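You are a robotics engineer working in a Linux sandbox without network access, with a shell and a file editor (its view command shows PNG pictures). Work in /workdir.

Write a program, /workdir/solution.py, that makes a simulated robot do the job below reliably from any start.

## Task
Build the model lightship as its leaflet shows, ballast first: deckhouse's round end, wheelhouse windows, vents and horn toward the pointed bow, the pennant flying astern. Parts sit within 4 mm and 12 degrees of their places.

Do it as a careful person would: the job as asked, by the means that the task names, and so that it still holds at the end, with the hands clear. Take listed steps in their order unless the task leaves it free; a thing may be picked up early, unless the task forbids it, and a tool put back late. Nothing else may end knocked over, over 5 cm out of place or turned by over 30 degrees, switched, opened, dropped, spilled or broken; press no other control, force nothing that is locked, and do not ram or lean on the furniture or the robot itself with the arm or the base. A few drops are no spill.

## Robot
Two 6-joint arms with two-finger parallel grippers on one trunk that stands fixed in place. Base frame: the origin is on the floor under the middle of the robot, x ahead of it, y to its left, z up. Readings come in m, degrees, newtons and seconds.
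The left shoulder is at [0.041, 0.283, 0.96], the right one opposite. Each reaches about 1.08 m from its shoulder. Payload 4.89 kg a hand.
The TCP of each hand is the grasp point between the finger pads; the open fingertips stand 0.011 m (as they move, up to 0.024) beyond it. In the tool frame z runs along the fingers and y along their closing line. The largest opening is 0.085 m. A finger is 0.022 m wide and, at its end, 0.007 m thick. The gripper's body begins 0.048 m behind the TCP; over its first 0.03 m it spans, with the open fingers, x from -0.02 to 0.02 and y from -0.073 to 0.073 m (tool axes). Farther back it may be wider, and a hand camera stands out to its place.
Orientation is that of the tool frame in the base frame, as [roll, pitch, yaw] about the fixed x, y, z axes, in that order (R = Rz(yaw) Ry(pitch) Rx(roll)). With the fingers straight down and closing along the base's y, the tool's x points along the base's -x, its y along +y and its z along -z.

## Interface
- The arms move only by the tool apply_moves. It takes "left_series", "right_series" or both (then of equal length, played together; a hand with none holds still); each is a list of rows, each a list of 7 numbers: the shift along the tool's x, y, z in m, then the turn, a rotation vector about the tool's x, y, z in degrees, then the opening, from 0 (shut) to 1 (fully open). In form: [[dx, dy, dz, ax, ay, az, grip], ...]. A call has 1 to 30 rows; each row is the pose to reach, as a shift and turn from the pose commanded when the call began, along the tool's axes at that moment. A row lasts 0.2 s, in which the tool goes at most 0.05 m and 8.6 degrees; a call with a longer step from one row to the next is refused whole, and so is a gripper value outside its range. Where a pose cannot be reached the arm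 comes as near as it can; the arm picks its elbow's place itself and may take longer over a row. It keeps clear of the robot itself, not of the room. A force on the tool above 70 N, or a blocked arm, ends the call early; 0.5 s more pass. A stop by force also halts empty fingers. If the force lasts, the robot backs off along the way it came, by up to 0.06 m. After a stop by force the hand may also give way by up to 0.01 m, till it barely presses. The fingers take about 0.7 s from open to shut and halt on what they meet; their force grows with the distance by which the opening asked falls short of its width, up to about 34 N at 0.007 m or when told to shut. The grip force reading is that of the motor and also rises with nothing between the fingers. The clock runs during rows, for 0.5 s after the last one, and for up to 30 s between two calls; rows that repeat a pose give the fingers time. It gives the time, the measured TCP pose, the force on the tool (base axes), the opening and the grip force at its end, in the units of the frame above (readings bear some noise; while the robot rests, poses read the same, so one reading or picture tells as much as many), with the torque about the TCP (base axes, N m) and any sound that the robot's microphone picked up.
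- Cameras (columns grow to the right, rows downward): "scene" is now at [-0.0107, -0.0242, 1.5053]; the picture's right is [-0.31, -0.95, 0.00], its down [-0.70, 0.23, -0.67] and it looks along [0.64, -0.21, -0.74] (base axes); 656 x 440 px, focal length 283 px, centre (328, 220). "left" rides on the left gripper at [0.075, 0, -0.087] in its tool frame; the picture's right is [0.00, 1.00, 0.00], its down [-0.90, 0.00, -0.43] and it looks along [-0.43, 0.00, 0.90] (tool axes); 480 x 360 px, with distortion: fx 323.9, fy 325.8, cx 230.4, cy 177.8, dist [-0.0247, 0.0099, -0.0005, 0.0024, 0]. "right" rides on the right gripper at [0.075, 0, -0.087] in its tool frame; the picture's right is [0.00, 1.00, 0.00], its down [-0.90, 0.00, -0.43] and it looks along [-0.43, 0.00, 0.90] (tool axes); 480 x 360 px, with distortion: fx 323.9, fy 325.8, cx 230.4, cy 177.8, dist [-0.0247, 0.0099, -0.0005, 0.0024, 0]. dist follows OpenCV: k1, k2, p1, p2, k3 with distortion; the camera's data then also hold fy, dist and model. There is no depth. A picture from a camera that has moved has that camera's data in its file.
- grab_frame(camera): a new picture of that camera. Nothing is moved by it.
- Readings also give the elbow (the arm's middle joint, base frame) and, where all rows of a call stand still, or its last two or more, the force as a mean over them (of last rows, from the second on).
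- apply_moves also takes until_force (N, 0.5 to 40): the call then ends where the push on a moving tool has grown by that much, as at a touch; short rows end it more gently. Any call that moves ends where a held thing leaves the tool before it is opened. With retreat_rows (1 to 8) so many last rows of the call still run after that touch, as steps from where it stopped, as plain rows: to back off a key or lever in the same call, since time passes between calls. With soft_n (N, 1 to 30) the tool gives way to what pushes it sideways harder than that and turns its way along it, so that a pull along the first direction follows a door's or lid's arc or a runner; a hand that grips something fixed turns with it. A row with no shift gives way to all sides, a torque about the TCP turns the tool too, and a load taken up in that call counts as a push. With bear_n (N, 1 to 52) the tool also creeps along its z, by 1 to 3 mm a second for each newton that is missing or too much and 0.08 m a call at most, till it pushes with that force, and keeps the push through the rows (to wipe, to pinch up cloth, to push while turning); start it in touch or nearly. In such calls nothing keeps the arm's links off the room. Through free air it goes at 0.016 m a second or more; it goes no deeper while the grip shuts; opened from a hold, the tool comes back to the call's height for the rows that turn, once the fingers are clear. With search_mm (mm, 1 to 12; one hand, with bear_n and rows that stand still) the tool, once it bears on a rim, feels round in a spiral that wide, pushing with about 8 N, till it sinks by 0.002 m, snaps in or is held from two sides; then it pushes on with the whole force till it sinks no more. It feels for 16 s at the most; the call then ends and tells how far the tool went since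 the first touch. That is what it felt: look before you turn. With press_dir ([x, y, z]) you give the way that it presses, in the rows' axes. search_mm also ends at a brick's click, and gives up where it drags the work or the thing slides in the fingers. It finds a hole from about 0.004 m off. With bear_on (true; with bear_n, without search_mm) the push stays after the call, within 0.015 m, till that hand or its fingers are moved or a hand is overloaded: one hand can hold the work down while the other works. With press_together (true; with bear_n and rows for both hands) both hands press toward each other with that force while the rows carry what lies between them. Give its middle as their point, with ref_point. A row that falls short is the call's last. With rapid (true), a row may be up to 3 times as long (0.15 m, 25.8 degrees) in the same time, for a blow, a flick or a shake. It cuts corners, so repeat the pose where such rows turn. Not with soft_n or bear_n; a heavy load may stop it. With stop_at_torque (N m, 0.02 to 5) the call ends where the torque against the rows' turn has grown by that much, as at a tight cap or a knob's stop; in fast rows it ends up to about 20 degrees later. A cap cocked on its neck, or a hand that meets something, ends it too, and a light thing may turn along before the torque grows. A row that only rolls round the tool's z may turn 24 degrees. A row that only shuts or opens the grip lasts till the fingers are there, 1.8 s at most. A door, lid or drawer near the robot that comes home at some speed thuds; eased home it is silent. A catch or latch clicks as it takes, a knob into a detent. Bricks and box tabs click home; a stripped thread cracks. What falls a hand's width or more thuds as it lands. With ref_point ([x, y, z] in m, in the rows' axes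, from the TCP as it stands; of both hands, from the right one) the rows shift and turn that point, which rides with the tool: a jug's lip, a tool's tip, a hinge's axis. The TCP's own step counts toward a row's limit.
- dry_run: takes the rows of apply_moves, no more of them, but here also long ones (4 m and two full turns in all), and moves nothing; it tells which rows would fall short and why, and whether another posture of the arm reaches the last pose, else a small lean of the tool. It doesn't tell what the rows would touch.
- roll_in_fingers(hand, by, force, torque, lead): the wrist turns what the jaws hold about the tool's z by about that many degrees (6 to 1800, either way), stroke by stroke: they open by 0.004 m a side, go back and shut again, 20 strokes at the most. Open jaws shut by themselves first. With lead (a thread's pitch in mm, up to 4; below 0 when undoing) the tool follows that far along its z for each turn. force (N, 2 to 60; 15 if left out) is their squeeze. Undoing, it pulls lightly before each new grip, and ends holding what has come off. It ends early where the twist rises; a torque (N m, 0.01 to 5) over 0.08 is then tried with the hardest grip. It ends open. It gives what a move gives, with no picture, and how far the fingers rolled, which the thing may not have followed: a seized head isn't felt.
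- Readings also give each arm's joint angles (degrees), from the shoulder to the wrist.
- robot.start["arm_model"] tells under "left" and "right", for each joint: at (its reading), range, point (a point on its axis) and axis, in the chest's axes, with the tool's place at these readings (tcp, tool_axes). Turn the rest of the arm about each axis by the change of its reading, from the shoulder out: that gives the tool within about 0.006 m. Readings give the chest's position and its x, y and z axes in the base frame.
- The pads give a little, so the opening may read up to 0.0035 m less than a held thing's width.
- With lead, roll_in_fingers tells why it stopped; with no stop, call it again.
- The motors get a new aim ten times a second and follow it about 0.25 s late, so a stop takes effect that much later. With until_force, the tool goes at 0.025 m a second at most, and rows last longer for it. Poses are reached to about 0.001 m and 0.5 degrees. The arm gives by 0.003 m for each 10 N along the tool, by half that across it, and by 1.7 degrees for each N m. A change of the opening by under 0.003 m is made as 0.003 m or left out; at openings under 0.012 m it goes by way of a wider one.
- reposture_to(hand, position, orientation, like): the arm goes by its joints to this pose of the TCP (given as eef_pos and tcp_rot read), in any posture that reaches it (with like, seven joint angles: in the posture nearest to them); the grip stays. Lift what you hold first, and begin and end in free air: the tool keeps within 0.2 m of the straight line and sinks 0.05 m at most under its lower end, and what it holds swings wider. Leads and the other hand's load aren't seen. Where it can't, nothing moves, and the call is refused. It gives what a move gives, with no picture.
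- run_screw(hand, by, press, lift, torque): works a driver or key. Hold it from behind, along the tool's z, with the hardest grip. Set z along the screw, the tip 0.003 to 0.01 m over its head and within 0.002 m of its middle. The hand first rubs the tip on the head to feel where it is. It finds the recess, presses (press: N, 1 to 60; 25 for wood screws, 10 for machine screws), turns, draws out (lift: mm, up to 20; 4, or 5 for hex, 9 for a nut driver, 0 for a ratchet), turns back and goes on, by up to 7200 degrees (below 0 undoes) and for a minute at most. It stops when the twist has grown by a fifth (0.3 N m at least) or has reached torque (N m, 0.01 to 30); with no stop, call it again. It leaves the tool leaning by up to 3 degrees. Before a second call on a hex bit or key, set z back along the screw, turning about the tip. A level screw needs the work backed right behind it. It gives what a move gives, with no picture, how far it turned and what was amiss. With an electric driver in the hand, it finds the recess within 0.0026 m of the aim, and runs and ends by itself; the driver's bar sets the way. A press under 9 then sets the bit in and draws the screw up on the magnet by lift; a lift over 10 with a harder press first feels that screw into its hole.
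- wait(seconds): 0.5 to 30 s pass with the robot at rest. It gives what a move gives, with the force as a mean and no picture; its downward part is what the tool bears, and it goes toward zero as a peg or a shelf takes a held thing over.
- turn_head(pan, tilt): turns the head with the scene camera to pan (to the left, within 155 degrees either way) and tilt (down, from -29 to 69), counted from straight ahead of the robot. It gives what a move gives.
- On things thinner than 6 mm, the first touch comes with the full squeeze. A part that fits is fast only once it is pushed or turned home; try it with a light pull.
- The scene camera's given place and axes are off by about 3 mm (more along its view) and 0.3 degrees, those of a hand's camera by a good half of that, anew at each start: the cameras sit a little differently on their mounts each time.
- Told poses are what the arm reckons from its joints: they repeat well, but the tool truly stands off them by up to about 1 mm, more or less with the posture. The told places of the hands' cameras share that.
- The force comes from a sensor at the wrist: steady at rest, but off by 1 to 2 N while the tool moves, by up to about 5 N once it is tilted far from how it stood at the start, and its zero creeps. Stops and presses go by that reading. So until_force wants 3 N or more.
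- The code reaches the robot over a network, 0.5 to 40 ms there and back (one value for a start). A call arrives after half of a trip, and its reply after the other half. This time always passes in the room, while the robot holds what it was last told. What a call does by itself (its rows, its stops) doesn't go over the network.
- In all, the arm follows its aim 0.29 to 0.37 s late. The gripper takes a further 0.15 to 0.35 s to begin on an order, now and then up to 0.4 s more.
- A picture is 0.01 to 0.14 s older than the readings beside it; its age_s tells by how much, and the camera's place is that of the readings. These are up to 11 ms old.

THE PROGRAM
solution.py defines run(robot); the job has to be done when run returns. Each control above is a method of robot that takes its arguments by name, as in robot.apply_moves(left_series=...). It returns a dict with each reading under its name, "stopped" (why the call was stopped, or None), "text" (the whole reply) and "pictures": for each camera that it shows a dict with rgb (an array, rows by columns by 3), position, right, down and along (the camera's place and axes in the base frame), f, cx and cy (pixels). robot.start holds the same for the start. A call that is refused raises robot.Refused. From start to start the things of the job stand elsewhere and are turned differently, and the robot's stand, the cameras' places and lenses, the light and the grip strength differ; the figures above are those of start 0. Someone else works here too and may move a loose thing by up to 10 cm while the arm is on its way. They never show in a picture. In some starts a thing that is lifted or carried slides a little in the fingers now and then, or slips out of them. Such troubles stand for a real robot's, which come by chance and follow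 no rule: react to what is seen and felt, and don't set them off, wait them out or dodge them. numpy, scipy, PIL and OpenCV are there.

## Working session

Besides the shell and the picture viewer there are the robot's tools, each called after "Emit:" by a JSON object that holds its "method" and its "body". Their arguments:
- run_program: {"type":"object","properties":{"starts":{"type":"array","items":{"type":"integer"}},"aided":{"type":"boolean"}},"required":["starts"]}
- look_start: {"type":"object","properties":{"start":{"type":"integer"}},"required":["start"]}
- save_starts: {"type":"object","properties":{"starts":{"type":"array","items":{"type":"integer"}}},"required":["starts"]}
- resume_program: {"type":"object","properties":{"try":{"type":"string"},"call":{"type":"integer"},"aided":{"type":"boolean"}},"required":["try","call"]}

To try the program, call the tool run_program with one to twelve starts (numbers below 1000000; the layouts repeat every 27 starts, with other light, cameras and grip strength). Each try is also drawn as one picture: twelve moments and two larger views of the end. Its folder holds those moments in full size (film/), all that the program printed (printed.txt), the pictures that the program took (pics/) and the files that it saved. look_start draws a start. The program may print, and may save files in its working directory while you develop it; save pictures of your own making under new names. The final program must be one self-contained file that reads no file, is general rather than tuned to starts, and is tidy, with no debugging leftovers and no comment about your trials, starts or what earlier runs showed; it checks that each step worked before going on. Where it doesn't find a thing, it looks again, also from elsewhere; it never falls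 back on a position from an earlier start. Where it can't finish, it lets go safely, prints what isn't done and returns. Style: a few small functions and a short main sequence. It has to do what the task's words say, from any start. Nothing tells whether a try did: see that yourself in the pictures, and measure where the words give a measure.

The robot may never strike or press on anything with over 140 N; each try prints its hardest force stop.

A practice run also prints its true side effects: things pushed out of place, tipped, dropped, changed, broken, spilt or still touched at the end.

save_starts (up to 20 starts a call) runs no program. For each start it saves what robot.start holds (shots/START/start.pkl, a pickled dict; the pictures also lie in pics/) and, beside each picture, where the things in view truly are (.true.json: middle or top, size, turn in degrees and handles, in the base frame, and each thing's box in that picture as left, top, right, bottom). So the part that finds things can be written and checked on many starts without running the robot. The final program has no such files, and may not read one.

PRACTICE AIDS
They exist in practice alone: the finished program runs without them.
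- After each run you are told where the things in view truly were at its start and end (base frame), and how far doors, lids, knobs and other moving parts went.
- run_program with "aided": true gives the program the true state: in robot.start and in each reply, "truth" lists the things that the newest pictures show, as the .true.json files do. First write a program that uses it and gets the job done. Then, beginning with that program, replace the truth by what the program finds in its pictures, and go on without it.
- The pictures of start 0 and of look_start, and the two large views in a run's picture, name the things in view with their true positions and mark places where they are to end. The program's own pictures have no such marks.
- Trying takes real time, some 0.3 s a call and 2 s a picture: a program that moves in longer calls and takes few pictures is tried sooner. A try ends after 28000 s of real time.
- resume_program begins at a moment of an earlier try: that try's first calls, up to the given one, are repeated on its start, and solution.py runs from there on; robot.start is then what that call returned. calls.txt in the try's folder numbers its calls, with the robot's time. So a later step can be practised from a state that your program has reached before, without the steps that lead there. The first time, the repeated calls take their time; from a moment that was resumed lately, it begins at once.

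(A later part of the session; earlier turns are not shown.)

```bash
cd /workdir; cat src/a_geometry.py src/b_shapes.py src/c_models.py
```

```text
"""Builds the model lightship from its kit, in the order of the leaflet.

Every part is described by a few convex solids. These models are fitted to the hand
cameras' pictures (colours to find a part, edges to measure it) and also serve to
choose grasps and paths that keep the hand clear of everything else.
"""
from contextlib import suppress
from copy import copy
from dataclasses import dataclass
from functools import cache, cached_property
from itertools import islice, product

import cv2
import numpy as np
from scipy.spatial import ConvexHull
from scipy.spatial.transform import Rotation

MM = 0.001
MM_AND_DEGREES = np.repeat([MM, np.pi / 180], 3)
UP = np.array([0.0, 0.0, 1.0])


# ---------------------------------------------------------------- poses (4 x 4 matrices)

def shift(x=0.0, y=0.0, z=0.0):
    pose = np.eye(4)
    pose[:3, 3] = x, y, z
    return pose


def turn(axes, degrees):
    """Rotation about fixed axes, in the order given."""
    pose = np.eye(4)
    pose[:3, :3] = Rotation.from_euler(axes, degrees, degrees=True).as_matrix()
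    return pose


def tipped(up):
    """The least turn that points the given direction up."""
    around = heading(up)
    return turn('zyz', (-around, -angle(up, UP), around))


def nudged(pose, step, pivot):
    """The pose shifted by step[:3] and turned by the rotation vector step[3:] about a pivot."""
    change = np.eye(4)
    change[:3, :3] = Rotation.from_rotvec(step[3:]).as_matrix()
    change[:3, 3] = pivot + step[:3] - change[:3, :3] @ pivot
    return change @ pose


def between(a, b, share):
    """The pose at a share of the straight way from a to b."""
    return nudged(a, share * np.append(b[:3, 3] - a[:3, 3], rotation_vector(b @ inverse(a))), a[:3, 3])


def inverse(pose):
    return np.linalg.inv(pose)


def moved(pose, points):
    return points @ pose[:3, :3].T + pose[:3, 3]


def rotation_vector(pose):
    return Rotation.from_matrix(pose[..., :3, :3]).as_rotvec()


def length(vectors):
    return np.linalg.norm(vectors, axis=-1)


def unit(vectors):
    return vectors / np.maximum(length(vectors), 1e-12)[..., None]


def angle(a, b):
    return np.degrees(np.arccos(np.clip(np.sum(unit(a) * unit(b), -1), -1, 1)))


def upright(pose):
    return pose[2, 2] > 0.9


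def heading(vector):
    return np.degrees(np.arctan2(vector[1], vector[0]))


def grid(*axes):
    return np.stack(np.meshgrid(*axes), -1).reshape(-1, len(axes))


# ---------------------------------------------------------------- shapes (given in mm)

# Colours relative to the mat's, as logarithms of green, red/green and blue/green:
# their means, their spreads and the correlations between them.
PALETTE = {
    'mat': ((-0.01, 0.00, 0.00), (0.17, 0.020, 0.021), (-0.42, 0.41, -0.34)),
    'shade': ((-0.45, 0.025, -0.04), (0.15, 0.025, 0.033), (-0.20, 0.10, -0.60)),
    'wood': ((0.09, 0.23, -0.25), (0.17, 0.038, 0.037), (-0.43, 0.26, -0.60)),
    'white': ((0.34, 0.01, 0.10), (0.19, 0.025, 0.026), (-0.18, 0.52, -0.37)),
    'black': ((-0.81, 0.01, 0.09), (0.35, 0.043, 0.101), (-0.13, 0.19, -0.67)),
    'grey': ((-0.39, -0.02, 0.15), (0.20, 0.024, 0.040), (0.00, 0.61, -0.12)),
    'brass': ((-0.20, 0.24, -0.56), (0.34, 0.082, 0.188), (-0.53, 0.52, -0.86)),
    'yellow': ((0.11, 0.27, -0.67), (0.19, 0.029, 0.112), (-0.44, -0.04, -0.61)),
    'orange': ((-0.19, 0.59, -0.37), (0.24, 0.096, 0.140), (-0.46, 0.42, -0.91)),
    'red': ((-0.51, 0.71, 0.01), (0.39, 0.292, 0.047), (-0.89, 0.77, -0.75)),
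    'brown': ((-0.56, 0.25, -0.06), (0.25, 0.069, 0.086), (-0.66, 0.68, -0.79)),
    'blue': ((-0.24, -0.19, 0.49), (0.17, 0.151, 0.155), (0.34, -0.46, -0.89)),
    'green': ((-0.21, -0.22, 0.02), (0.14, 0.048, 0.034), (0.54, 0.66, 0.72)),
    'pane': ((-0.76, -0.03, 0.14), (0.36, 0.118, 0.103), (0.13, -0.27, -0.77)),
    'hole': ((-1.06, 0.11, -0.15), (0.41, 0.147, 0.162), (-0.58, 0.57, -0.78)),
    'lens': ((0.05, 0.13, -0.41), (0.29, 0.022, 0.085), (-0.22, -0.12, -0.51)),
    'peg': ((-0.16, 0.26, -0.26), (0.33, 0.050, 0.083), (-0.33, 0.30, -0.84)),
    'cloth': ((-0.19, -0.35, 0.48), (0.12, 0.025, 0.021), (-0.10, 0.27, -0.49)),
    'floor': ((-0.43, 0.36, -0.27), (0.18, 0.036, 0.065), (-0.48, -0.03, -0.18)),
}
MATERIALS = (*PALETTE, 'table', 'other')


def box(material, x, y, z):
    """A solid is its material and its corner points. A single number is a half width."""
    spans = [(-s, s) if np.isscalar(s) else s for s in (x, y, z)]
    return material, np.array(list(product(*spans)), float)


def prism(material, outline, *levels):
    """The outline repeated at (scale, z) levels."""
    return material, np.array([(s * x, s * y, z) for s, z in levels for x, y in outline], float)


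def lathe(material, *levels, sides=20):
    """A round solid about z, from (radius, z) levels."""
    around = (np.arange(sides) + 0.5) * 2 * np.pi / sides
    return prism(material, 1.006 * np.column_stack([np.cos(around), np.sin(around)]), *levels)


def put(solid, x=0.0, y=0.0, z=0.0, turned=np.eye(4)):
    return solid[0], moved(shift(x, y, z) @ turned, solid[1])


def peg(x, y, depth, material='peg'):
    outline = list(product((-x, x), (-y, y)))
    return prism(material, outline, (1, 0), (1, 1.5 - depth), (1 - 1 / min(x, y), -depth))


def socket(x, z, long, wide=None, y=0.0):
    """The dark mouth of a square socket, or of a round one if no width is given."""
    if wide is None:
        return put(lathe('hole', (long / 2, -0.5), (long / 2, 0.05)), x, y, z)
    return put(box('hole', long / 2, wide / 2, (-0.5, 0.05)), x, y, z)


class Shape:
    """A union of convex solids, with points along its edges (in m)."""

    def __init__(self, solids, spacing=1.5):
        hulls = [ConvexHull(points * MM) for _, points in solids]
        planes = [h.equations[np.unique(h.equations.round(5), axis=0, return_index=True)[1]] for h in hulls]
        self.planes = np.vstack(planes).astype(np.float32)
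        self.first_plane = np.cumsum([0] + [len(p) for p in planes[:-1]])
        self.materials = np.array([MATERIALS.index(name) for name, _ in solids])
        self.corners = np.vstack([h.points[h.vertices] for h in hulls])
        self.low, self.high = self.corners.min(0), self.corners.max(0)
        self.middle, self.radius = (self.low + self.high) / 2, length(self.high - self.low) / 2
        self.centre_of_mass = np.average([h.min_bound + h.max_bound for h in hulls], 0, [h.volume for h in hulls]) / 2
        samples = [sample for h in hulls for sample in edge_samples(h, spacing * MM)]
        self.edge, self.tangent, self.sides, self.weight = map(np.array, zip(*samples))
        points = np.vstack([self.corners, self.edge])
        self.skin = points[np.unique(np.floor(points / (2 * spacing * MM)), axis=0, return_index=True)[1]]

    @cached_property
    def areas(self):
        """How much of each material shows from an average direction."""
        steps, step = np.linspace(-self.radius, self.radius, 30, retstep=True)
        shown = np.array([self.cast(self.middle + axes[2], unit(grid(steps, steps, [-1]) @ axes))[1]
                          for axes in Rotation.random(20, 0).as_matrix()])
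        return np.bincount(shown[shown >= 0]) * step ** 2 / len(shown)

    def distance(self, points):
        """A lower bound on each point's distance from the shape; negative inside it."""
        heights = points.astype(np.float32) @ self.planes[:, :3].T + self.planes[:, 3]
        return np.maximum.reduceat(heights, self.first_plane, 1).min(1)

    def cast(self, origin, rays):
        """Distance and material of what each ray meets first (inf and -1 for nothing)."""
        slope = rays.astype(np.float32) @ self.planes[:, :3].T + np.float32(1e-12)
        reach = -(self.planes[:, :3] @ origin.astype(np.float32) + self.planes[:, 3]) / slope
        enter = np.maximum.reduceat(np.where(slope < 0, reach, -np.inf), self.first_plane, 1)
        leave = np.minimum.reduceat(np.where(slope > 0, reach, np.inf), self.first_plane, 1)
        enter[(enter > leave) | (enter < 0)] = np.inf
        distance = enter.min(1)
        return distance, np.where(distance < np.inf, self.materials[enter.argmin(1)], -1)

    def outline(self, eye):
        """The edges that show from the eye: points, tangents and weights."""
        facing = np.einsum('ijk,ik->ij', self.sides, eye - self.edge) > 0
        sharp = np.sum(self.sides[:, 0] * self.sides[:, 1], 1) < 0.75
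        chosen = (facing[:, 0] != facing[:, 1]) | (facing[:, 0] & sharp)
        points, tangents, weights = self.edge[chosen], self.tangent[chosen], self.weight[chosen]
        rays, distance = unit(points - eye), length(points - eye)
        aside = np.cross(rays, tangents)
        (near_a, a), (near_b, b) = (self.cast(eye, unit(points + s * unit(aside) - eye))
                                    for s in (0.3 * MM, -0.3 * MM))
        near, far = np.minimum(near_a, near_b) - distance, np.maximum(near_a, near_b) - distance
        shows = (far > -MM) & (-6 * MM < near) & (near < 2.5 * MM)
        crease = facing[chosen].all(1) | (far > 3 * MM)
        weights = weights * length(aside) * shows * np.where(a != b, 1, 0.25 * crease)
        keep = weights > 0
        return points[keep], tangents[keep], weights[keep]


def edge_samples(hull, spacing):
    for facet, corner in np.ndindex(hull.neighbors.shape):
        normals = hull.equations[[facet, hull.neighbors[facet, corner]], :3]
        if facet < hull.neighbors[facet, corner] and normals[0] @ normals[1] < 0.9999:
            start, end = hull.points[np.delete(hull.simplices[facet], corner)]
            size = length(end - start) / spacing
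            for share in (np.arange(np.ceil(size)) + 0.5) / np.ceil(size):
                yield start + share * (end - start), unit(end - start), normals, size / np.ceil(size)


def cast(eye, rays, things):
    """Distance and material of what the rays meet first among things, given as (shape, pose)."""
    distance, material = np.full(len(rays), np.inf), np.full(len(rays), -1)
    for shape, pose in things:
        origin, local = (eye - pose[:3, 3]) @ pose[:3, :3], rays @ pose[:3, :3] + 1e-12
        low, high = (shape.low - origin) / local, (shape.high - origin) / local
        near = np.flatnonzero(np.minimum(low, high).max(1) < np.maximum(low, high).min(1))
        if len(near):
            met, what = shape.cast(origin, local[near])
            first = met < distance[near]
            distance[near[first]], material[near[first]] = met[first], what[first]
    return distance, material


# ---------------------------------------------------------------- the kit
# A part's origin is the middle of the face that it sits on; +x points to the bow.
# The board, with the hull and the leaflet on it, has its origin on the mat under the hull.

FORWARD, ACROSS = turn('y', 90), turn('x', 90)
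MAT_THICKNESS, RACK_TOP, RACK_LINE, DECK = 6, 20, -120, 80


def mirrored(points):
    return [(x, side * y) for x, y in points for side in (1, -1)]


def lifeboat_ring(long, wide, z):
    return [(long * x, side * wide * (1 - abs(x) ** 2.37), z) for x in np.linspace(-1, 1, 9) for side in (1, -1)]


@dataclass(eq=False)
class Kind:
    """A sort of part.

    grips: where it can be held, as (centre, closing axis, width); axis 'r' is any across z.
    symmetry: how many turns about z look alike (0 for a round part).
    depth: how far it goes into its seat.
    rolls: whether it can roll between the pads, so that its peg should stay in sight.
    """
    name: str
    solids: list
    grips: list
    symmetry: int
    depth: float
    rolls: bool = False

    @cached_property
    def shape(self):
        return Shape(self.solids)

    @cached_property
    def rests(self):
        """The turns in which it can lie on a level top, upright first."""
        hull, turns = ConvexHull(self.shape.corners), [np.eye(4)]
        heights = -hull.equations @ np.append(self.shape.centre_of_mass, 1)
        for up, height in sorted(zip(-hull.equations[:, :3], heights), key=lambda rest: rest[1]):
            if (hull.equations @ np.append(self.shape.centre_of_mass - height * up, 1)).max() < 0.3 * MM:
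                up = np.array([np.hypot(*up[:2]), 0, up[2]]) if self.symmetry == 0 else up
                twins = [up, up * (-1, -1, 1)][:self.symmetry or 1]
                if min(angle(twin, known[2, :3]) for twin in twins for known in turns) > 22:
                    turns.append(tipped(up))
        return turns


BALLAST = Kind('ballast', [
    ('grey', np.array([(x, y, z) for inset, z in ((1.5, 0), (0, 1.5), (0, 30.5), (1.5, 32))
                       for x, y in mirrored([(inset - 30, 13 - inset), (30 - inset, 13 - inset)])]))],
    [((0, 0, 31), 'y', 26), ((0, 0, 31), 'x', 60), ((0, 0, 16), 'y', 26), ((0, 0, 16), 'x', 60), ((0, 0, 16), 'z', 32)],
    2, 20)

HOUSE_OUTLINE = mirrored([(-85, 25), (68, 25), (79, 19), (85, 7.7)])
DECKHOUSE = Kind('deckhouse', [
    prism('white', HOUSE_OUTLINE, (1, 0), (1, 28.1)), prism('green', HOUSE_OUTLINE, (1, 28.1), (1, 30)),
    socket(62, 30, 14.3, 14.3), socket(29, 30, 8.3, 8.3), socket(4, 30, 12), socket(-22, 30, 8.3, 8.3),
    socket(-59, 30, 16.3, 8.3), box('brown', (-15.5, -4.5), 25.1, (2, 24)), box('hole', 30.2, 13.2, (-0.05, 0.5)),
    *(put(lathe('pane', (3, -25.1), (3, 25.1), sides=8), x, 0, 19, ACROSS) for x in (-70, -50, -30, 10, 30, 50))],
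    [((x, 0, 20), 'y', 50) for x in (0, -25, 25, -50, 50)], 1, 12)

VENT = Kind('cowl vent', [
    peg(4, 4, 11.7), lathe('white', (7, 0), (6.55, 1.8)), lathe('white', (6.55, 1), (6.55, 28.3)),
    put(lathe('white', (8.9, 7), (8.2, 0.5), (6.3, -4.9), (2.5, -7.5)), 0, 0, 28.3, FORWARD),
    put(lathe('red', (7.6, 6), (7.6, 7.1)), 0, 0, 28.3, FORWARD)],
    [((0, 0, 28.3), 'x', 14.6), ((4, 0, 28.3), 'y', 17.8), ((0, 0, 10), 'r', 13.2), ((2, 0, 12.8), 'z', 48.7)], 1, 11.5)

LIFEBOAT = Kind('lifeboat', [
    peg(8, 4, 12), box('brown', 12.8, 6.8, (0, 3.9)),
    ('white', np.array(lifeboat_ring(24.4, 10.4, 15) + lifeboat_ring(21.8, 8.3, 6) + [(19.5, 0, 3.4), (-19.5, 0, 3.4)])),
    ('orange', np.array(lifeboat_ring(24.4, 10.4, 15) + [(20.3, 0, 19.6), (-20.3, 0, 19.6)]))],
    [((0, 0, 14), 'y', 20.8), ((0, 0, 14), 'x', 48.8), ((0, 0, -6), 'x', 16)], 2, 12, rolls=True)

FUNNEL = Kind('funnel', [
    lathe('peg', (5.9, 0), (5.9, -10.3), (4.9, -11.8)), lathe('yellow', (11.3, 0), (11.3, 1.4), (10.4, 3.4)),
    lathe('yellow', (10.4, 1), (10.4, 45.7)), lathe('black', (10.4, 45.7), (11.2, 60))],
    [((0, 0, 55), 'r', 22.5), ((0, 0, 28), 'r', 21)], 0, 12)

WHEELHOUSE = Kind('wheelhouse', [
    peg(7, 7, 12.4), box('white', 15.8, 17.7, (0, 24.8)), box('brown', 18, 20, (24.8, 35.2)),
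    socket(0, 35.2, 8.3, 8.3), box('brown', (-15.9, 0), 5.6, (0.4, 21.8)),
    *(box('pane', (0, 15.9), (y - 4, y + 4), (12, 21.3)) for y in (-10.5, 0, 10.5)),
    *(box('pane', (x - 4, x + 4), 17.8, (12, 21.3)) for x in (8, -2))],
    [((0, 0, 30), 'y', 40), ((0, 0, 30), 'x', 36), ((0, 0, 12), 'y', 35.6), ((0, 0, 12), 'x', 31.8),
     ((0, 0, 11.4), 'z', 47.6)], 1, 12)

HORN = Kind('fog horn', [
    peg(4, 4, 8.9, 'brass'), box('brass', 5.7, 5.7, (0, 11.6)),
    *(put(solid, 0, 0, 16.2, FORWARD) for solid in (
        lathe('brass', (4.2, -8.1), (4.2, 6.2)), lathe('brass', (4.2, 6.2), (5, 13)),
        lathe('brass', (5, 13), (8.8, 20.1)), lathe('black', (8.2, 19.6), (8.2, 20.2))))],
    [((0, 0, 8), 'y', 11.8), *(((6, y, 16.2), 'x', 28.3) for y in (0, 2.5, -2.5)),
     *(((0, y, 5), 'x', 11.8) for y in (2.5, -2.5)), ((0, 0, 6), 'z', 29.8)], 1, 9)

PENNANT = Kind('pennant', [
    peg(4, 4, 11.7), box('white', 5.9, 5.9, (0, 15.7)), lathe('peg', (2, 15.7), (2, 62.4), sides=10),
    lathe('brass', (1, 60.6), (2.4, 62), (2.4, 64), (1, 65.4), sides=10),
    ('blue', np.array([(x, y, z) for x, z in ((-2, 41.8), (-2, 59.9), (-34, 49.6)) for y in (-0.6, 0.6)]))],
    [((0, 0, 11), 'y', 11.8), ((0, 0, 11), 'x', 11.8)], 1, 12)

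WINDLASS = Kind('windlass', [
    peg(6, 6, 12), box('black', 10.7, 12.7, (0, 3.5)),
    box('black', 7.7, (9, 11.7), (3.5, 24.3)), box('black', 7.7, (-11.7, -9), (3.5, 24.3)),
    *(put(solid, 0, 0, 16.7, ACROSS) for solid in (
        lathe('brass', (5.8, -9), (5.8, 9)), lathe('green', (8.4, 4.9), (8.4, 7.1)),
        lathe('green', (8.4, -7.1), (8.4, -4.9))))],
    [((0, 0, 17), 'y', 23.8), ((0, 0, 16.7), 'x', 16.9), ((0, 0, 2), 'x', 21.6), ((0, 0, 6.5), 'z', 37.1)], 2, 12)

SKYLIGHT = Kind('skylight', [
    peg(6, 6, 12), box('brown', 15.8, 13.8, (0, 12)),
    ('brown', np.array([(x, y, z) for x in (-16.7, 16.7) for y, z in ((-14.6, 12), (14.6, 12), (0, 19.6))])),
    *(('pane', np.array([(a * x, b * y, 19.6 - 0.52 * y + t) for x, y, t in product((2.5, 13.5), (3.2, 12.2), (-0.5, 0.3))]))
      for a, b in product((1, -1), (1, -1)))],
    [((0, 0, 17), 'x', 33.6), ((0, 0, 12), 'y', 29.6), ((0, 0, 12.5), 'x', 33.6), ((0, 0, 3.8), 'z', 31.6)], 2, 12)

MAST = Kind('mast', [
    lathe('peg', (5, 0), (5, -15.5), (4, -17)), lathe('brass', (6.6, 0), (6.6, 3.9)),
    lathe('yellow', (5.8, 3.9), (5.5, 100.7)), lathe('brass', (7.9, 100.7), (7.9, 103.8)),
    lathe('peg', (4, 103.8), (4, 114), (3, 115.5))],
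    [((0, 0, 102), 'r', 15.8), ((0, 0, 70), 'r', 11.4)], 0, 17)

LANTERN = Kind('lantern', [
    lathe('black', (11.5, 0), (11.5, 14)), lathe('lens', (10.7, 14), (10.7, 25.6)),
    lathe('black', (12, 25.6), (12, 26.9), (4, 32.8)), lathe('black', (4, 32.8), (2, 37), sides=10)],
    [((0, 0, 24), 'r', 24), ((0, 0, 8), 'r', 23), ((0, 0, 18.5), 'z', 37)], 0, 11.5)

# The leaflet's steps: (kind, the step that it sits on or None for the hull, x and z of its seat there).
STEPS = [(BALLAST, None, 0, DECK - 20), (DECKHOUSE, None, 0, DECK),
         (VENT, 1, 29, 30), (VENT, 1, -22, 30), (LIFEBOAT, 1, -59, 30),
         (FUNNEL, 1, 4, 30), (WHEELHOUSE, 1, 62, 30), (HORN, 6, 0, 35.2),
         (PENNANT, None, -186, DECK), (WINDLASS, None, 155, DECK), (SKYLIGHT, None, -148, DECK),
         (MAST, None, 108, DECK), (MAST, None, -108, DECK), (LANTERN, 11, 0, 103.8), (LANTERN, 12, 0, 103.8)]

# The racks' sockets: x, length, width (None if round), and the kinds that stand in them.
RACK_SOCKETS = [(-370, 10, None, [MAST]), (380, 10, None, [MAST]), (325, 12, None, [FUNNEL]),
                (268, 14.2, 14.2, [WHEELHOUSE]), (-160, 16.2, 8.2, [LIFEBOAT]),
                *((x, 12.2, 12.2, [SKYLIGHT, WINDLASS]) for x in (-237, 140)),
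                *((x, 8.2, 8.2, [VENT, HORN, PENNANT]) for x in (-300, -90, 80, 200))]

STERN = [(-133, 46.5, 82), (-163, 41, 84), (-184, 33, 85), (-199, 23, 86), (-207, 12, 86), (-210, 0, 86)]
BOW = [(130, 42, 83), (155, 33, 86), (183, 19, 89), (210, 0, 91)]
DECK_OUTLINE = mirrored([point[:2] for point in STERN + BOW] + [(-100, 48), (70, 48), (105, 46)])


def rim(start, end, side):
    return 'white', np.array([(x - inset * np.sign(x), side * (y - inset), z) for x, y, top in (start, end)
                              for inset in (0, 2.5) for z in (DECK, top)])


DECK_SOCKETS = [socket(-186, DECK, 8.2, 8.2), socket(-148, DECK, 12.2, 12.2), socket(-108, DECK, 10),
                socket(0, DECK, 60.3, 26.3), socket(108, DECK, 10), socket(155, DECK, 12.2, 12.2)]
RACKS = [box('wood', span, (RACK_LINE - 14, RACK_LINE + 14), (0, RACK_TOP)) for span in ((-390.5, -70), (60, 400.5))]
RACKS += [socket(x, RACK_TOP, long, wide, RACK_LINE) for x, long, wide, _ in RACK_SOCKETS]
MAT = box('mat', 420, (-200, 320), (-MAT_THICKNESS, 0))
HULL = [prism('wood', DECK_OUTLINE, (0.99, DECK - 1), (0.99, DECK)), box('black', 133, 50, (0, 12)),
        box('black', 110, 25, (12, 40)),
        ('red', np.array([(a * x, b * y, z) for a, b, z in ((1, 1.02, DECK - 1), (0.95, 0.98, 50), (0.85, 0.5, 28))
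                          for x, y in DECK_OUTLINE])),
        *(rim(*pair, side) for end in (STERN, BOW) for pair in zip(end, end[1:]) for side in (1, -1))]
LEAFLET = 'other', np.array([(x, y, z) for x in (-211, 211) for y, z in ((122.5, 0), (267, 291), (272, 291), (300, 0))])

TABLE = box('table', 1000, 1000, (-50, -MAT_THICKNESS))

BOARD_PIECES = [Shape([TABLE], 100), Shape([MAT], 4), Shape(RACKS, 2), Shape(HULL + DECK_SOCKETS, 2), Shape([LEAFLET], 4)]
LANDMARKS = Shape(DECK_SOCKETS + RACKS + [MAT])
WHOLE_BOARD = Shape(HULL + RACKS + [MAT], 6)
```

```bash
cd /workdir; cat src/d_vision.py src/e_search.py src/f_bench.py
```

```text
# ---------------------------------------------------------------- pictures

class View:
    """A picture, freed of distortion, with its camera and the fingers that stand in it."""

    def __init__(self, picture, correction=np.eye(4), fingers=()):
        self.focal, self.centre = picture['f'], np.array([picture['cx'], picture['cy']])
        self.size = np.array(picture['rgb'].shape[1::-1])
        lens = np.array([[self.focal, 0, picture['cx']], [0, self.focal, picture['cy']], [0, 0, 1]])
        told = lens.copy()
        told[1, 1] = picture.get('fy', self.focal)
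        maps = cv2.initUndistortRectifyMap(told, np.array(picture.get('dist', np.zeros(5)), float), None,
                                           lens, self.size.tolist(), cv2.CV_32FC1)
        self.image = sample(cv2.GaussianBlur(picture['rgb'].astype(np.float32), (0, 0), 0.6), np.dstack(maps[:2]))
        self.pose = camera_pose(picture) @ correction
        self.eye, self.fingers = self.pose[:3, 3], list(fingers)

    def within(self, frame):
        """The same view, told in another frame."""
        view = copy(self)
        view.pose = inverse(frame) @ self.pose
        view.eye, view.fingers = view.pose[:3, 3], [(shape, inverse(frame) @ pose) for shape, pose in self.fingers]
        return view

    def local(self, points):
        return (points - self.eye) @ self.pose[:3, :3]

    def project(self, points):
        local = self.local(points)
        return local[..., :2] / np.maximum(local[..., 2:], 0.01) * self.focal + self.centre

    def rays(self, pixels):
        flat = (pixels - self.centre) / self.focal
        return unit(flat @ self.pose[:3, :2].T + self.pose[:3, 2])

    def shows(self, points, others=()):
        """Which points are in the picture and not behind a finger or another thing."""
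        pixels = self.project(points)
        inside = np.all((pixels > 4) & (pixels < self.size - 5), -1)
        met, _ = cast(self.eye, unit(points - self.eye), self.fingers + list(others))
        return inside & (met > length(points - self.eye) - 1.5 * MM)


def camera_pose(picture):
    pose = shift(*picture['position'])
    pose[:3, :3] = Rotation.from_matrix(np.column_stack([picture[k] for k in ('right', 'down', 'along')])).as_matrix()
    return pose


def sample(image, pixels):
    pixels = pixels.astype(np.float32)
    return cv2.remap(image, pixels[..., 0], pixels[..., 1], cv2.INTER_LINEAR, borderMode=cv2.BORDER_REPLICATE)


# ---------------------------------------------------------------- measuring by edges

class Edges:
    """A model's edges in one view, with the steps in colour that lie across each of them."""

    def __init__(self, view, shape, pose, reach, others):
        points, tangents, weights = shape.outline(moved(inverse(pose), view.eye))
        keep = view.shows(moved(pose, points), others)
        self.view, self.points, self.weights = view, points[keep], weights[keep]
        self.start = view.project(moved(pose, self.points))
        along = unit(view.project(moved(pose, self.points + 0.1 * MM * tangents[keep])) - self.start)
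        self.normals = along[:, ::-1] * (1, -1)
        if not keep.any():
            return
        self.pixel = np.median(view.local(moved(pose, self.points))[:, 2]) / view.focal
        half = int(2 * reach / self.pixel) + 6
        steps = np.arange(-half, half + 1) / 2
        line = self.start[:, None] + steps[:, None] * self.normals[:, None]
        colours = sum(sample(view.image, line + k * along[:, None]) for k in (-1, 0, 1)) / 3
        slope = length(colours[:, 4:] - colours[:, :-4])
        before, here, after = slope[:, :-2], slope[:, 1:-1], slope[:, 2:]
        peak = (here > before) & (here >= after)
        self.offsets = steps[3:-3] + peak * (after - before) / np.maximum(8 * here - 4 * (before + after), 1e-6)
        contrast = here / (colours[:, 3:-3].mean(2) + 40)
        self.strengths = peak * contrast ** 2 / (contrast ** 2 + 0.15 ** 2) * (1 + np.minimum(contrast, 1)) / 2

    def match(self, pose, spread):
        """How far each edge lies from the steps near it (pixels), and how well they back it."""
        at = np.sum((self.view.project(moved(pose, self.points)) - self.start) * self.normals, 1)
        gaps = self.offsets - at[:, None]
        shares = self.strengths * np.exp(-0.5 * (gaps / max(spread / self.pixel, 0.8)) ** 2)
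        total = shares.sum(1) + 0.1
        return (shares * gaps).sum(1) / (total - 0.1 + 1e-9), 1 - 0.1 / total

    def rates(self, pose, pivot):
        """How many pixels each edge moves across itself for a shift or turn of the model."""
        points = moved(pose, self.points)
        local = self.view.local(points)
        depthwise = -np.sum(self.normals * local[:, :2], 1, keepdims=True) / local[:, 2:]
        rate = np.hstack([self.normals, depthwise]) * self.view.focal / local[:, 2:] @ self.view.pose[:3, :3].T
        return np.hstack([rate, np.cross(points - pivot, rate)])


def fit(shape, pose, views, slack, others=(), spreads=(2, 1, 0.5, 0.3), frame=None):
    """Moves a model onto the edges in the views; returns its pose and the share of edges found.

    slack tells how far it may be off the given pose: mm along and degrees about the axes of
    the frame, or else the base's axes through the model's middle.
    """
    frame = shift(*moved(pose, shape.middle)) if frame is None else frame
    first, anchor, axes = pose, moved(inverse(pose), frame[:3, 3]), np.kron(np.eye(2), frame[:3, :3])
    stiffness = axes @ np.diag((MM_AND_DEGREES * slack) ** -2.0) @ axes.T
    for spread in np.array(spreads) * MM:
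        seen = [e for e in (Edges(view, shape, pose, 2.5 * spread, others) for view in views) if len(e.points)]
        for _ in range(6):
            pivot = moved(pose, anchor)
            drift = np.append(pivot - frame[:3, 3], rotation_vector(pose @ inverse(first)))
            normal, pull, found, total = stiffness.copy(), -stiffness @ drift, 0, 1e-9
            for edges in seen:
                gaps, backing = edges.match(pose, spread)
                rates = edges.rates(pose, pivot)
                weighted = rates.T * edges.weights * backing * min(1, 50 / edges.weights.sum())
                normal, pull = normal + weighted @ rates, pull + weighted @ gaps
                found, total = found + edges.weights @ backing, total + edges.weights.sum()
            pose = nudged(pose, np.linalg.solve(normal, pull), pivot)
    return pose, found / total


# ---------------------------------------------------------------- finding by colour

PLAUSIBLE, SURE = 0.74, 0.89
BACKGROUNDS = {'mat': ['mat', 'shade'], 'wood': ['wood', 'peg'], 'green': ['green'], 'table': ['wood', 'floor', 'cloth']}


def colour_odds(image, mat_colour):
    """The log likelihood of each material in the palette, at every pixel."""
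    tone = np.log((image + 6) / (mat_colour + 6)) @ np.array([[0, 1, 0], [1, -1, -1], [0, 0, 1]])
    odds = []
    for mean, spread, (a, b, c) in PALETTE.values():
        whiten = np.linalg.cholesky(np.linalg.inv(np.outer(spread, spread) * [[1, a, b], [a, 1, c], [b, c, 1]]))
        odds.append(np.log(np.diag(whiten).prod()) - 4.5 * np.log1p(np.sum(((tone - mean) @ whiten) ** 2, -1) / 6))
    return np.array(odds, np.float32)


class Sight:
    """A view at half size, and how much its colours speak for something more than the bare board."""

    def __init__(self, view, board, mat_colour):
        self.view, image = view, view.image[::2, ::2]
        self.rays = view.rays(grid(np.arange(0, view.size[0], 2), np.arange(0, view.size[1], 2)))
        self.bare = [a.reshape(image.shape[:2]) for a in cast(view.eye, self.rays, board + view.fingers)]
        mat = self.bare[1] == MATERIALS.index('mat')
        self.mat_colour = np.median(image[mat], 0) if mat.mean() > 0.1 else mat_colour
        self.colours = colour_odds(image, self.mat_colour)
        self.layers = {}
        self.expect([])

    def expect(self, things):
        """Takes these things as known, so that their pixels speak for nothing else."""
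        depth, seen = (a.copy() for a in self.bare)
        for shape, pose in things:
            key = shape, pose.tobytes()
            if key not in self.layers:
                met, what = cast(self.view.eye, self.rays, [(shape, pose)])
                self.layers[key] = np.flatnonzero(what >= 0), met[what >= 0], what[what >= 0]
            at, met, what = self.layers[key]
            first = met < depth.flat[at]
            depth.flat[at[first]], seen.flat[at[first]] = met[first], what[first]
        background, plain = np.full(seen.shape, -np.inf, np.float32), np.zeros(seen.shape, bool)
        for name, looks in BACKGROUNDS.items():
            here = seen == MATERIALS.index(name)
            odds = self.colours[[MATERIALS.index(look) for look in looks]].max(0)
            background, plain = np.where(grown(here), np.maximum(background, odds), background), plain | here
        background = np.where(grown(~plain), self.colours.max(0), background)
        self.odds = np.pad(self.colours - background, ((0, 0), (1, 1), (1, 1)))
        self.depth = np.pad(depth, 1)

    def cells(self, pixels):
        at = np.clip(np.rint(pixels / 2).astype(int) + 1, 0, np.array(self.depth.shape[::-1]) - 1)
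        return at[..., 1], at[..., 0]

    def promise(self, shape, points):
        """The share of the shape's colours that is found around each point, and whether it is in sight."""
        at, spread = self.cells(self.view.project(points)), 0.5 * shape.radius
        shows = self.depth[at] > length(points - self.view.eye)
        pixels = spread * self.view.focal / 2 / max(self.view.eye[2] - points[:, 2].min(), 0.15)
        best, found = self.odds.max(0), np.zeros(len(points))
        for material in np.flatnonzero(shape.areas):
            marks = np.float32(self.odds[material] > np.maximum(best - 1, 1))
            area = cv2.GaussianBlur(marks, (0, 0), pixels)[at] * 2 * np.pi * spread ** 2
            found += shape.areas[material] * np.tanh(area / shape.areas[material])
        return found / shape.areas.sum(), shows

    def weigh(self, shape, pose, shifts):
        """For each shift of the shape: the evidence for it, the area that shows, and its whole area (mm2)."""
        view, centre = self.view, moved(pose, shape.middle)
        spacing = max(2 * MM, shape.radius / 25)
        steps = np.arange(-shape.radius, shape.radius, spacing) * view.focal / max(view.local(centre)[2], 0.05)
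        pixels = view.project(centre) + 1.1 * grid(steps, steps)
        distance, material = cast(view.eye, view.rays(pixels), [(shape, pose)])
        hit, area = material >= 0, (1.1 * spacing / MM) ** 2
        rows, columns = self.cells(pixels[hit] + (view.project(centre + shifts) - view.project(centre))[:, None])
        farther = length(centre + shifts - view.eye) - length(centre - view.eye)
        shows = self.depth[rows, columns] > distance[hit] + farther[:, None] - 4 * MM
        evidence = (np.clip(self.odds[material[hit], rows, columns], -3, 3) * shows).sum(1)
        return area * np.array([evidence, shows.sum(1), np.full(len(shifts), hit.sum() + 1e-6)])


def grown(mask):
    return cv2.dilate(mask.astype(np.uint8), np.ones((3, 3))) > 0


def weigh(sights, shape, pose, shifts=np.zeros((1, 3))):
    """For each shift: the evidence for the shape in an average view, and that for each mm2 of it."""
    evidence, shown, whole = np.array([s.weigh(shape, pose, shifts) for s in sights]).transpose(1, 0, 2)
    return evidence.sum(0) / ((shown / whole).sum(0) + 0.3), evidence.sum(0) / (shown.sum(0) + 0.1 * whole.mean(0))


@dataclass
class Match:
    """A fitted pose, with how well the colours (-3 to 3) and the edges (0 to 1) agree."""
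    pose: np.ndarray
    evidence: float
    colours: float = 0.0
    edges: float = 1.0

    def rank(self):
        return self.evidence * self.edges ** 2

    @property
    def quality(self):
        """A large part is told by its colours, even where its edges are faint; very clear edges need little colour."""
        coloured = self.colours > (0.4 if self.edges < 0.72 else 0)
        return (self.edges + 0.1 * self.colours + 0.15 * (self.evidence > 3500)) * coloured


def best_match(matches):
    return max((m for m in matches if m and m.quality > PLAUSIBLE), key=Match.rank, default=None)


def match(shape, pose, sights, others, slack, spreads=(2, 1, 0.5, 0.3)):
    pose, edges = fit(shape, pose, [s.view for s in sights], slack, others, spreads)
    evidence, colours = weigh(sights, shape, pose)
    return Match(pose, evidence[0], colours[0], edges)


def likely_spots(shape, sights, ground):
    """The places on the ground where the shape's colours gather most, best first."""
    gathered, shown = np.array([s.promise(shape, ground + min(0.5 * shape.radius, 20 * MM) * UP) for s in sights]).transpose(1, 0, 2)
    promise = (gathered * shown).sum(0) / (shown.sum(0) + 0.3)
    promise[ground[:, 2] < np.median(ground[:, 2]) - 3 * MM] *= 0.6
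    while promise.max() > 0.05:
        spot = ground[promise.argmax()]
        promise[length(ground - spot) < max(shape.radius, 25 * MM)] = 0
        yield spot


def standing(shape, turned, spot):
    """The pose in which the turned shape stands on the spot."""
    middle, lowest = moved(turned, shape.middle), moved(turned, shape.corners)[:, 2].min()
    return shift(*(spot - (middle[0], middle[1], lowest))) @ turned


def guesses(kind, spot, sights, ground, others, leaning):
    """The poses around a spot that the colours back best: lying flat, or perhaps leaning on something."""
    shape, reach = kind.shape, max(20 * MM, 0.45 * kind.shape.radius)
    nearby = ground[length((ground - spot)[:, :2]) < reach]
    levels, counts = np.unique(np.round((nearby[:, 2] - spot[2]) / (2 * MM)) * 2 * MM, return_counts=True)
    steps = np.linspace(-reach, reach, 15)
    shifts = grid(steps, steps, levels[counts.argsort()[-2:]])

    def tried(turned):
        pose = standing(shape, turned, spot)
        evidence, _ = weigh(sights, shape, pose, shifts)
        evidence[others.gaps(moved(pose, shape.centre_of_mass) + shifts, 4 * MM) < 3 * MM] = -np.inf
        return Match(shift(*shifts[evidence.argmax()]) @ pose, evidence.max())

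    found = []
    for rest in kind.rests:
        span = 360 if rest[2, 2] < 0.99 else 360 / kind.symmetry if kind.symmetry else 1
        found += [tried(turn('z', yaw) @ rest) for yaw in np.arange(0, span, 10 if shape.radius > 0.05 else 18)]
    found = sorted(found, key=Match.rank)[-8:]
    for degrees, axis in product((24, -24, 12, -12, 6, -6) if leaning else (), 'xyz'):
        found = [max(guess, tried(turn(axis, degrees) @ guess.pose), key=Match.rank) for guess in found]
    least = 0.6 * max(0, *(guess.evidence for guess in found))
    return [guess.pose for guess in found if guess.evidence > least]


def best_sights(sights, shape, centre, least=0.3):
    """The sights that show most of a thing at that place."""
    around = centre + 0.5 * shape.radius * grid((-1, 0, 1), (-1, 0, 1), (0, 1))
    shares = [np.mean(s.depth[s.cells(s.view.project(around))] > length(around - s.view.eye)) for s in sights]
    order = np.argsort([-share / length(centre - s.view.eye) for share, s in zip(shares, sights)])
    return [sights[i] for i in order[:3] if shares[i] > least]


# ---------------------------------------------------------------- where things are

MAT_HEIGHT = 0.746


def find_board(view):
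    """Finds the board by the hull's red side in a picture from the head; returns its pose and the fit."""
    red, green, blue = view.image.transpose(2, 0, 1) + 6
    redness = np.clip(np.log(red * blue / green ** 2) + np.log(red / green) - 0.5, 0, 1)
    shifts, found = grid(np.arange(0.5, 1.1, 0.008), np.arange(-0.5, 0.5, 0.008), [MAT_HEIGHT]), []
    side = np.array([(x, -0.98 * y, 62) for x, y in DECK_OUTLINE if y >= 0]) * MM
    side = np.vstack([np.linspace(*pair, 3) for pair in zip(side[side[:, 0].argsort()], side[side[:, 0].argsort()][1:])])
    for yaw in range(-150, -29, 3):
        points = shifts[:, None] + moved(turn('z', yaw), side)
        on, over, under = (sample(redness, view.project(points + rise * UP)).mean(1) for rise in (0, 0.045, -0.06))
        score = on - (over + under) / 2
        found.append((score.max(), shift(*shifts[score.argmax()]) @ turn('z', yaw)))
    rough = max(found, key=lambda guess: guess[0])[1]
    fits = [fit(WHOLE_BOARD, rough @ shift(x, y), [view], (20, 20, 2, 0.1, 0.1, 3), spreads=(10, 6, 4, 3))
            for x, y in product((-0.02, 0, 0.02), (-0.01, 0.01))]
    return max(fits, key=lambda result: result[1])


@dataclass(eq=False)
class Part:
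    """One part of the kit. It has no pose while it is lost or in a hand.

    offered: whether it has been brought to its seat and may be there.
    stops: how often it has been put down on the way there.
    """
    kind: Kind
    host: 'Part'
    seat: np.ndarray
    pose: np.ndarray = None
    last_seen: np.ndarray = None
    seated: bool = False
    held: bool = False
    offered: bool = False
    stops: int = 0

    @property
    def centre(self):
        return moved(self.pose, self.kind.shape.middle)


class Bench:
    """What is known of the board and the parts."""

    def __init__(self):
        self.board, self.parts = None, []
        for kind, host, x, z in STEPS:
            self.parts.append(Part(kind, None if host is None else self.parts[host], shift(x * MM, 0, z * MM)))

    def goal(self, part):
        return (part.host.pose if part.host else self.board) @ part.seat

    def judge(self, part):
        """Notes whether a part that has just been measured sits in its place."""
        goal = self.goal(part)
        off = inverse(goal) @ part.pose
        span = 360 / (part.kind.symmetry or 360)
        twist = (heading(off[:3, 0]) + span / 2) % span - span / 2
        part.seated = (length(off[:2, 3]) < 3 * MM and -5 * MM < off[2, 3] < 2.5 * MM
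                       and angle(off[:3, 2], UP) < 7 and abs(twist) < 8)
        if part.seated:
            part.pose = goal @ shift(*off[:2, 3]) @ turn('z', twist)
        return part.seated

    def check_seat(self, part, views):
        """Whether the views show the part at its seat, all the way in or not; notes its pose if so."""
        goal, others = self.goal(part), self.things(part)[2:]
        slack = (0.3, 0.3, 3, 1, 1, 2) if len(views) == 1 else (2, 2, 3, 4, 4, 4)
        home, proud = (fit(part.kind.shape, shift(z=z) @ goal, views, slack, others) for z in (0, 7 * MM))
        pose, edges = proud if proud[1] > home[1] + 0.03 else home
        there = edges > 0.56 and pose[2, 3] > goal[2, 3] - 5 * MM
        if there:
            part.pose = pose
        return there

    def fixtures(self):
        return [(shape, self.board) for shape in BOARD_PIECES]

    def placed(self, *left_out):
        return [(p.kind.shape, p.pose) for p in self.parts if p.pose is not None and p not in left_out]

    def things(self, *left_out):
        return self.fixtures() + self.placed(*left_out)

    def loose(self):
        """The parts that are still to be seated, the largest first."""
        return sorted((p for p in self.parts if not p.seated and not p.held), key=lambda p: -p.kind.shape.areas.sum())

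    def rack_seats(self, kind):
        return [self.board @ shift(x * MM, RACK_LINE * MM, RACK_TOP * MM) @ turn('z', yaw)
                for x, long, wide, kinds in RACK_SOCKETS if kind in kinds
                for yaw in range(0, 360 // kind.symmetry if kind.symmetry else 1, 90 if long == wide else 180)]

    def ground(self, centre=None, reach=0.13):
        """Points on the tops where a part can lie: around a centre, or anywhere."""
        points = moved(self.board, grid(np.arange(-540, 541, 5), np.arange(-250, 230, 5), [0]) * MM)
        if centre is not None:
            points = points[length((points - centre)[:, :2]) < reach]
        eye = self.board[:3, 3] + 20 * UP
        tops = self.fixtures() + [(p.kind.shape, p.pose) for p in self.parts if p.seated and p.kind is DECKHOUSE]
        return eye + unit(points - eye) * cast(eye, unit(points - eye), tops)[0][:, None]

    def move_board(self, pose):
        for part in self.parts:
            if part.pose is not None:
                part.pose = pose @ inverse(self.board) @ part.pose
        self.board = pose

    def measure_board(self, views, slack, spreads):
        pose, edges = fit(LANDMARKS, self.board, views, slack, self.things()[3:], spreads, self.board)
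        self.move_board(pose)
        return edges

    def prefer_forward(self, part):
        """Of like parts, the first to be seated is the one that lies nearest to the bow."""
        for twin in self.parts:
            if twin.kind is part.kind and not twin.seated and twin.pose is not None:
                if part.pose is None or (twin.centre - part.centre) @ self.board[:3, 0] > 0:
                    part.pose, twin.pose = twin.pose, part.pose

    def search(self, part, sights, ground, leaning=False):
        """The best match for the part in a socket or on the ground, among what isn't known as something else."""
        shape, others, best = part.kind.shape, self.things(part)[2:], None
        solid, body = Obstacles(others), shape.skin[shape.skin[:, 2] >= 0]
        for spot in islice(likely_spots(shape, sights, ground), 10):
            if (best is None or best.quality < SURE) and (near := best_sights(sights, shape, spot + 0.015 * UP)):
                racked = [seat for seat in self.rack_seats(part.kind) if length((seat[:3, 3] - spot)[:2]) < 0.06]
                found = [match(shape, pose, near, others, (4, 4, 3, 8, 8, 12))
                         for pose in racked + guesses(part.kind, spot, near, ground, solid, leaning)]
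                best = best_match([best, *(m for m in found if solid.gap(moved(m.pose, body), 0) > -5 * MM)])
        if best and part.kind is BALLAST and best.pose[2, 2] < 0:
            best.pose = best.pose @ shift(z=shape.high[2]) @ turn('x', 180)
        return best

    def measure(self, part, sights, thoroughly):
        """Measures a loose part anew if these sights show it; it is lost if it is gone from there."""
        shape, near = part.kind.shape, self.sights_of(part, sights, 0.3 if thoroughly else 0.7)
        if not near:
            return
        found = match(shape, part.pose, near, self.things(part)[2:], (3, 3, 3, 6, 6, 8))
        if thoroughly or weigh(near, shape, part.pose)[1][0] < 0.4:
            found = best_match([found, self.search(part, near, self.ground(part.centre), thoroughly)])
            part.last_seen, part.pose = part.centre, found.pose if found else None
        elif found.quality > SURE and len(near) > 1:
            part.pose = found.pose

    def update(self, sights, wanted=None):
        """Checks the loose parts that these sights show, and looks in them for lost ones."""
        for part in self.loose():
            if part.pose is not None:
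                self.measure(part, sights, part is wanted)
        for least in (SURE, PLAUSIBLE):
            for part in self.loose():
                if part.pose is None:
                    for sight in sights:
                        sight.expect(self.placed())
                    found = self.search(part, sights, self.ground(), part is wanted)
                    part.pose = found.pose if found and found.quality > least else None

    def sights_of(self, part, sights, least=0.3):
        for sight in sights:
            sight.expect(self.placed(part))
        return best_sights(sights, part.kind.shape, part.centre, least)
```

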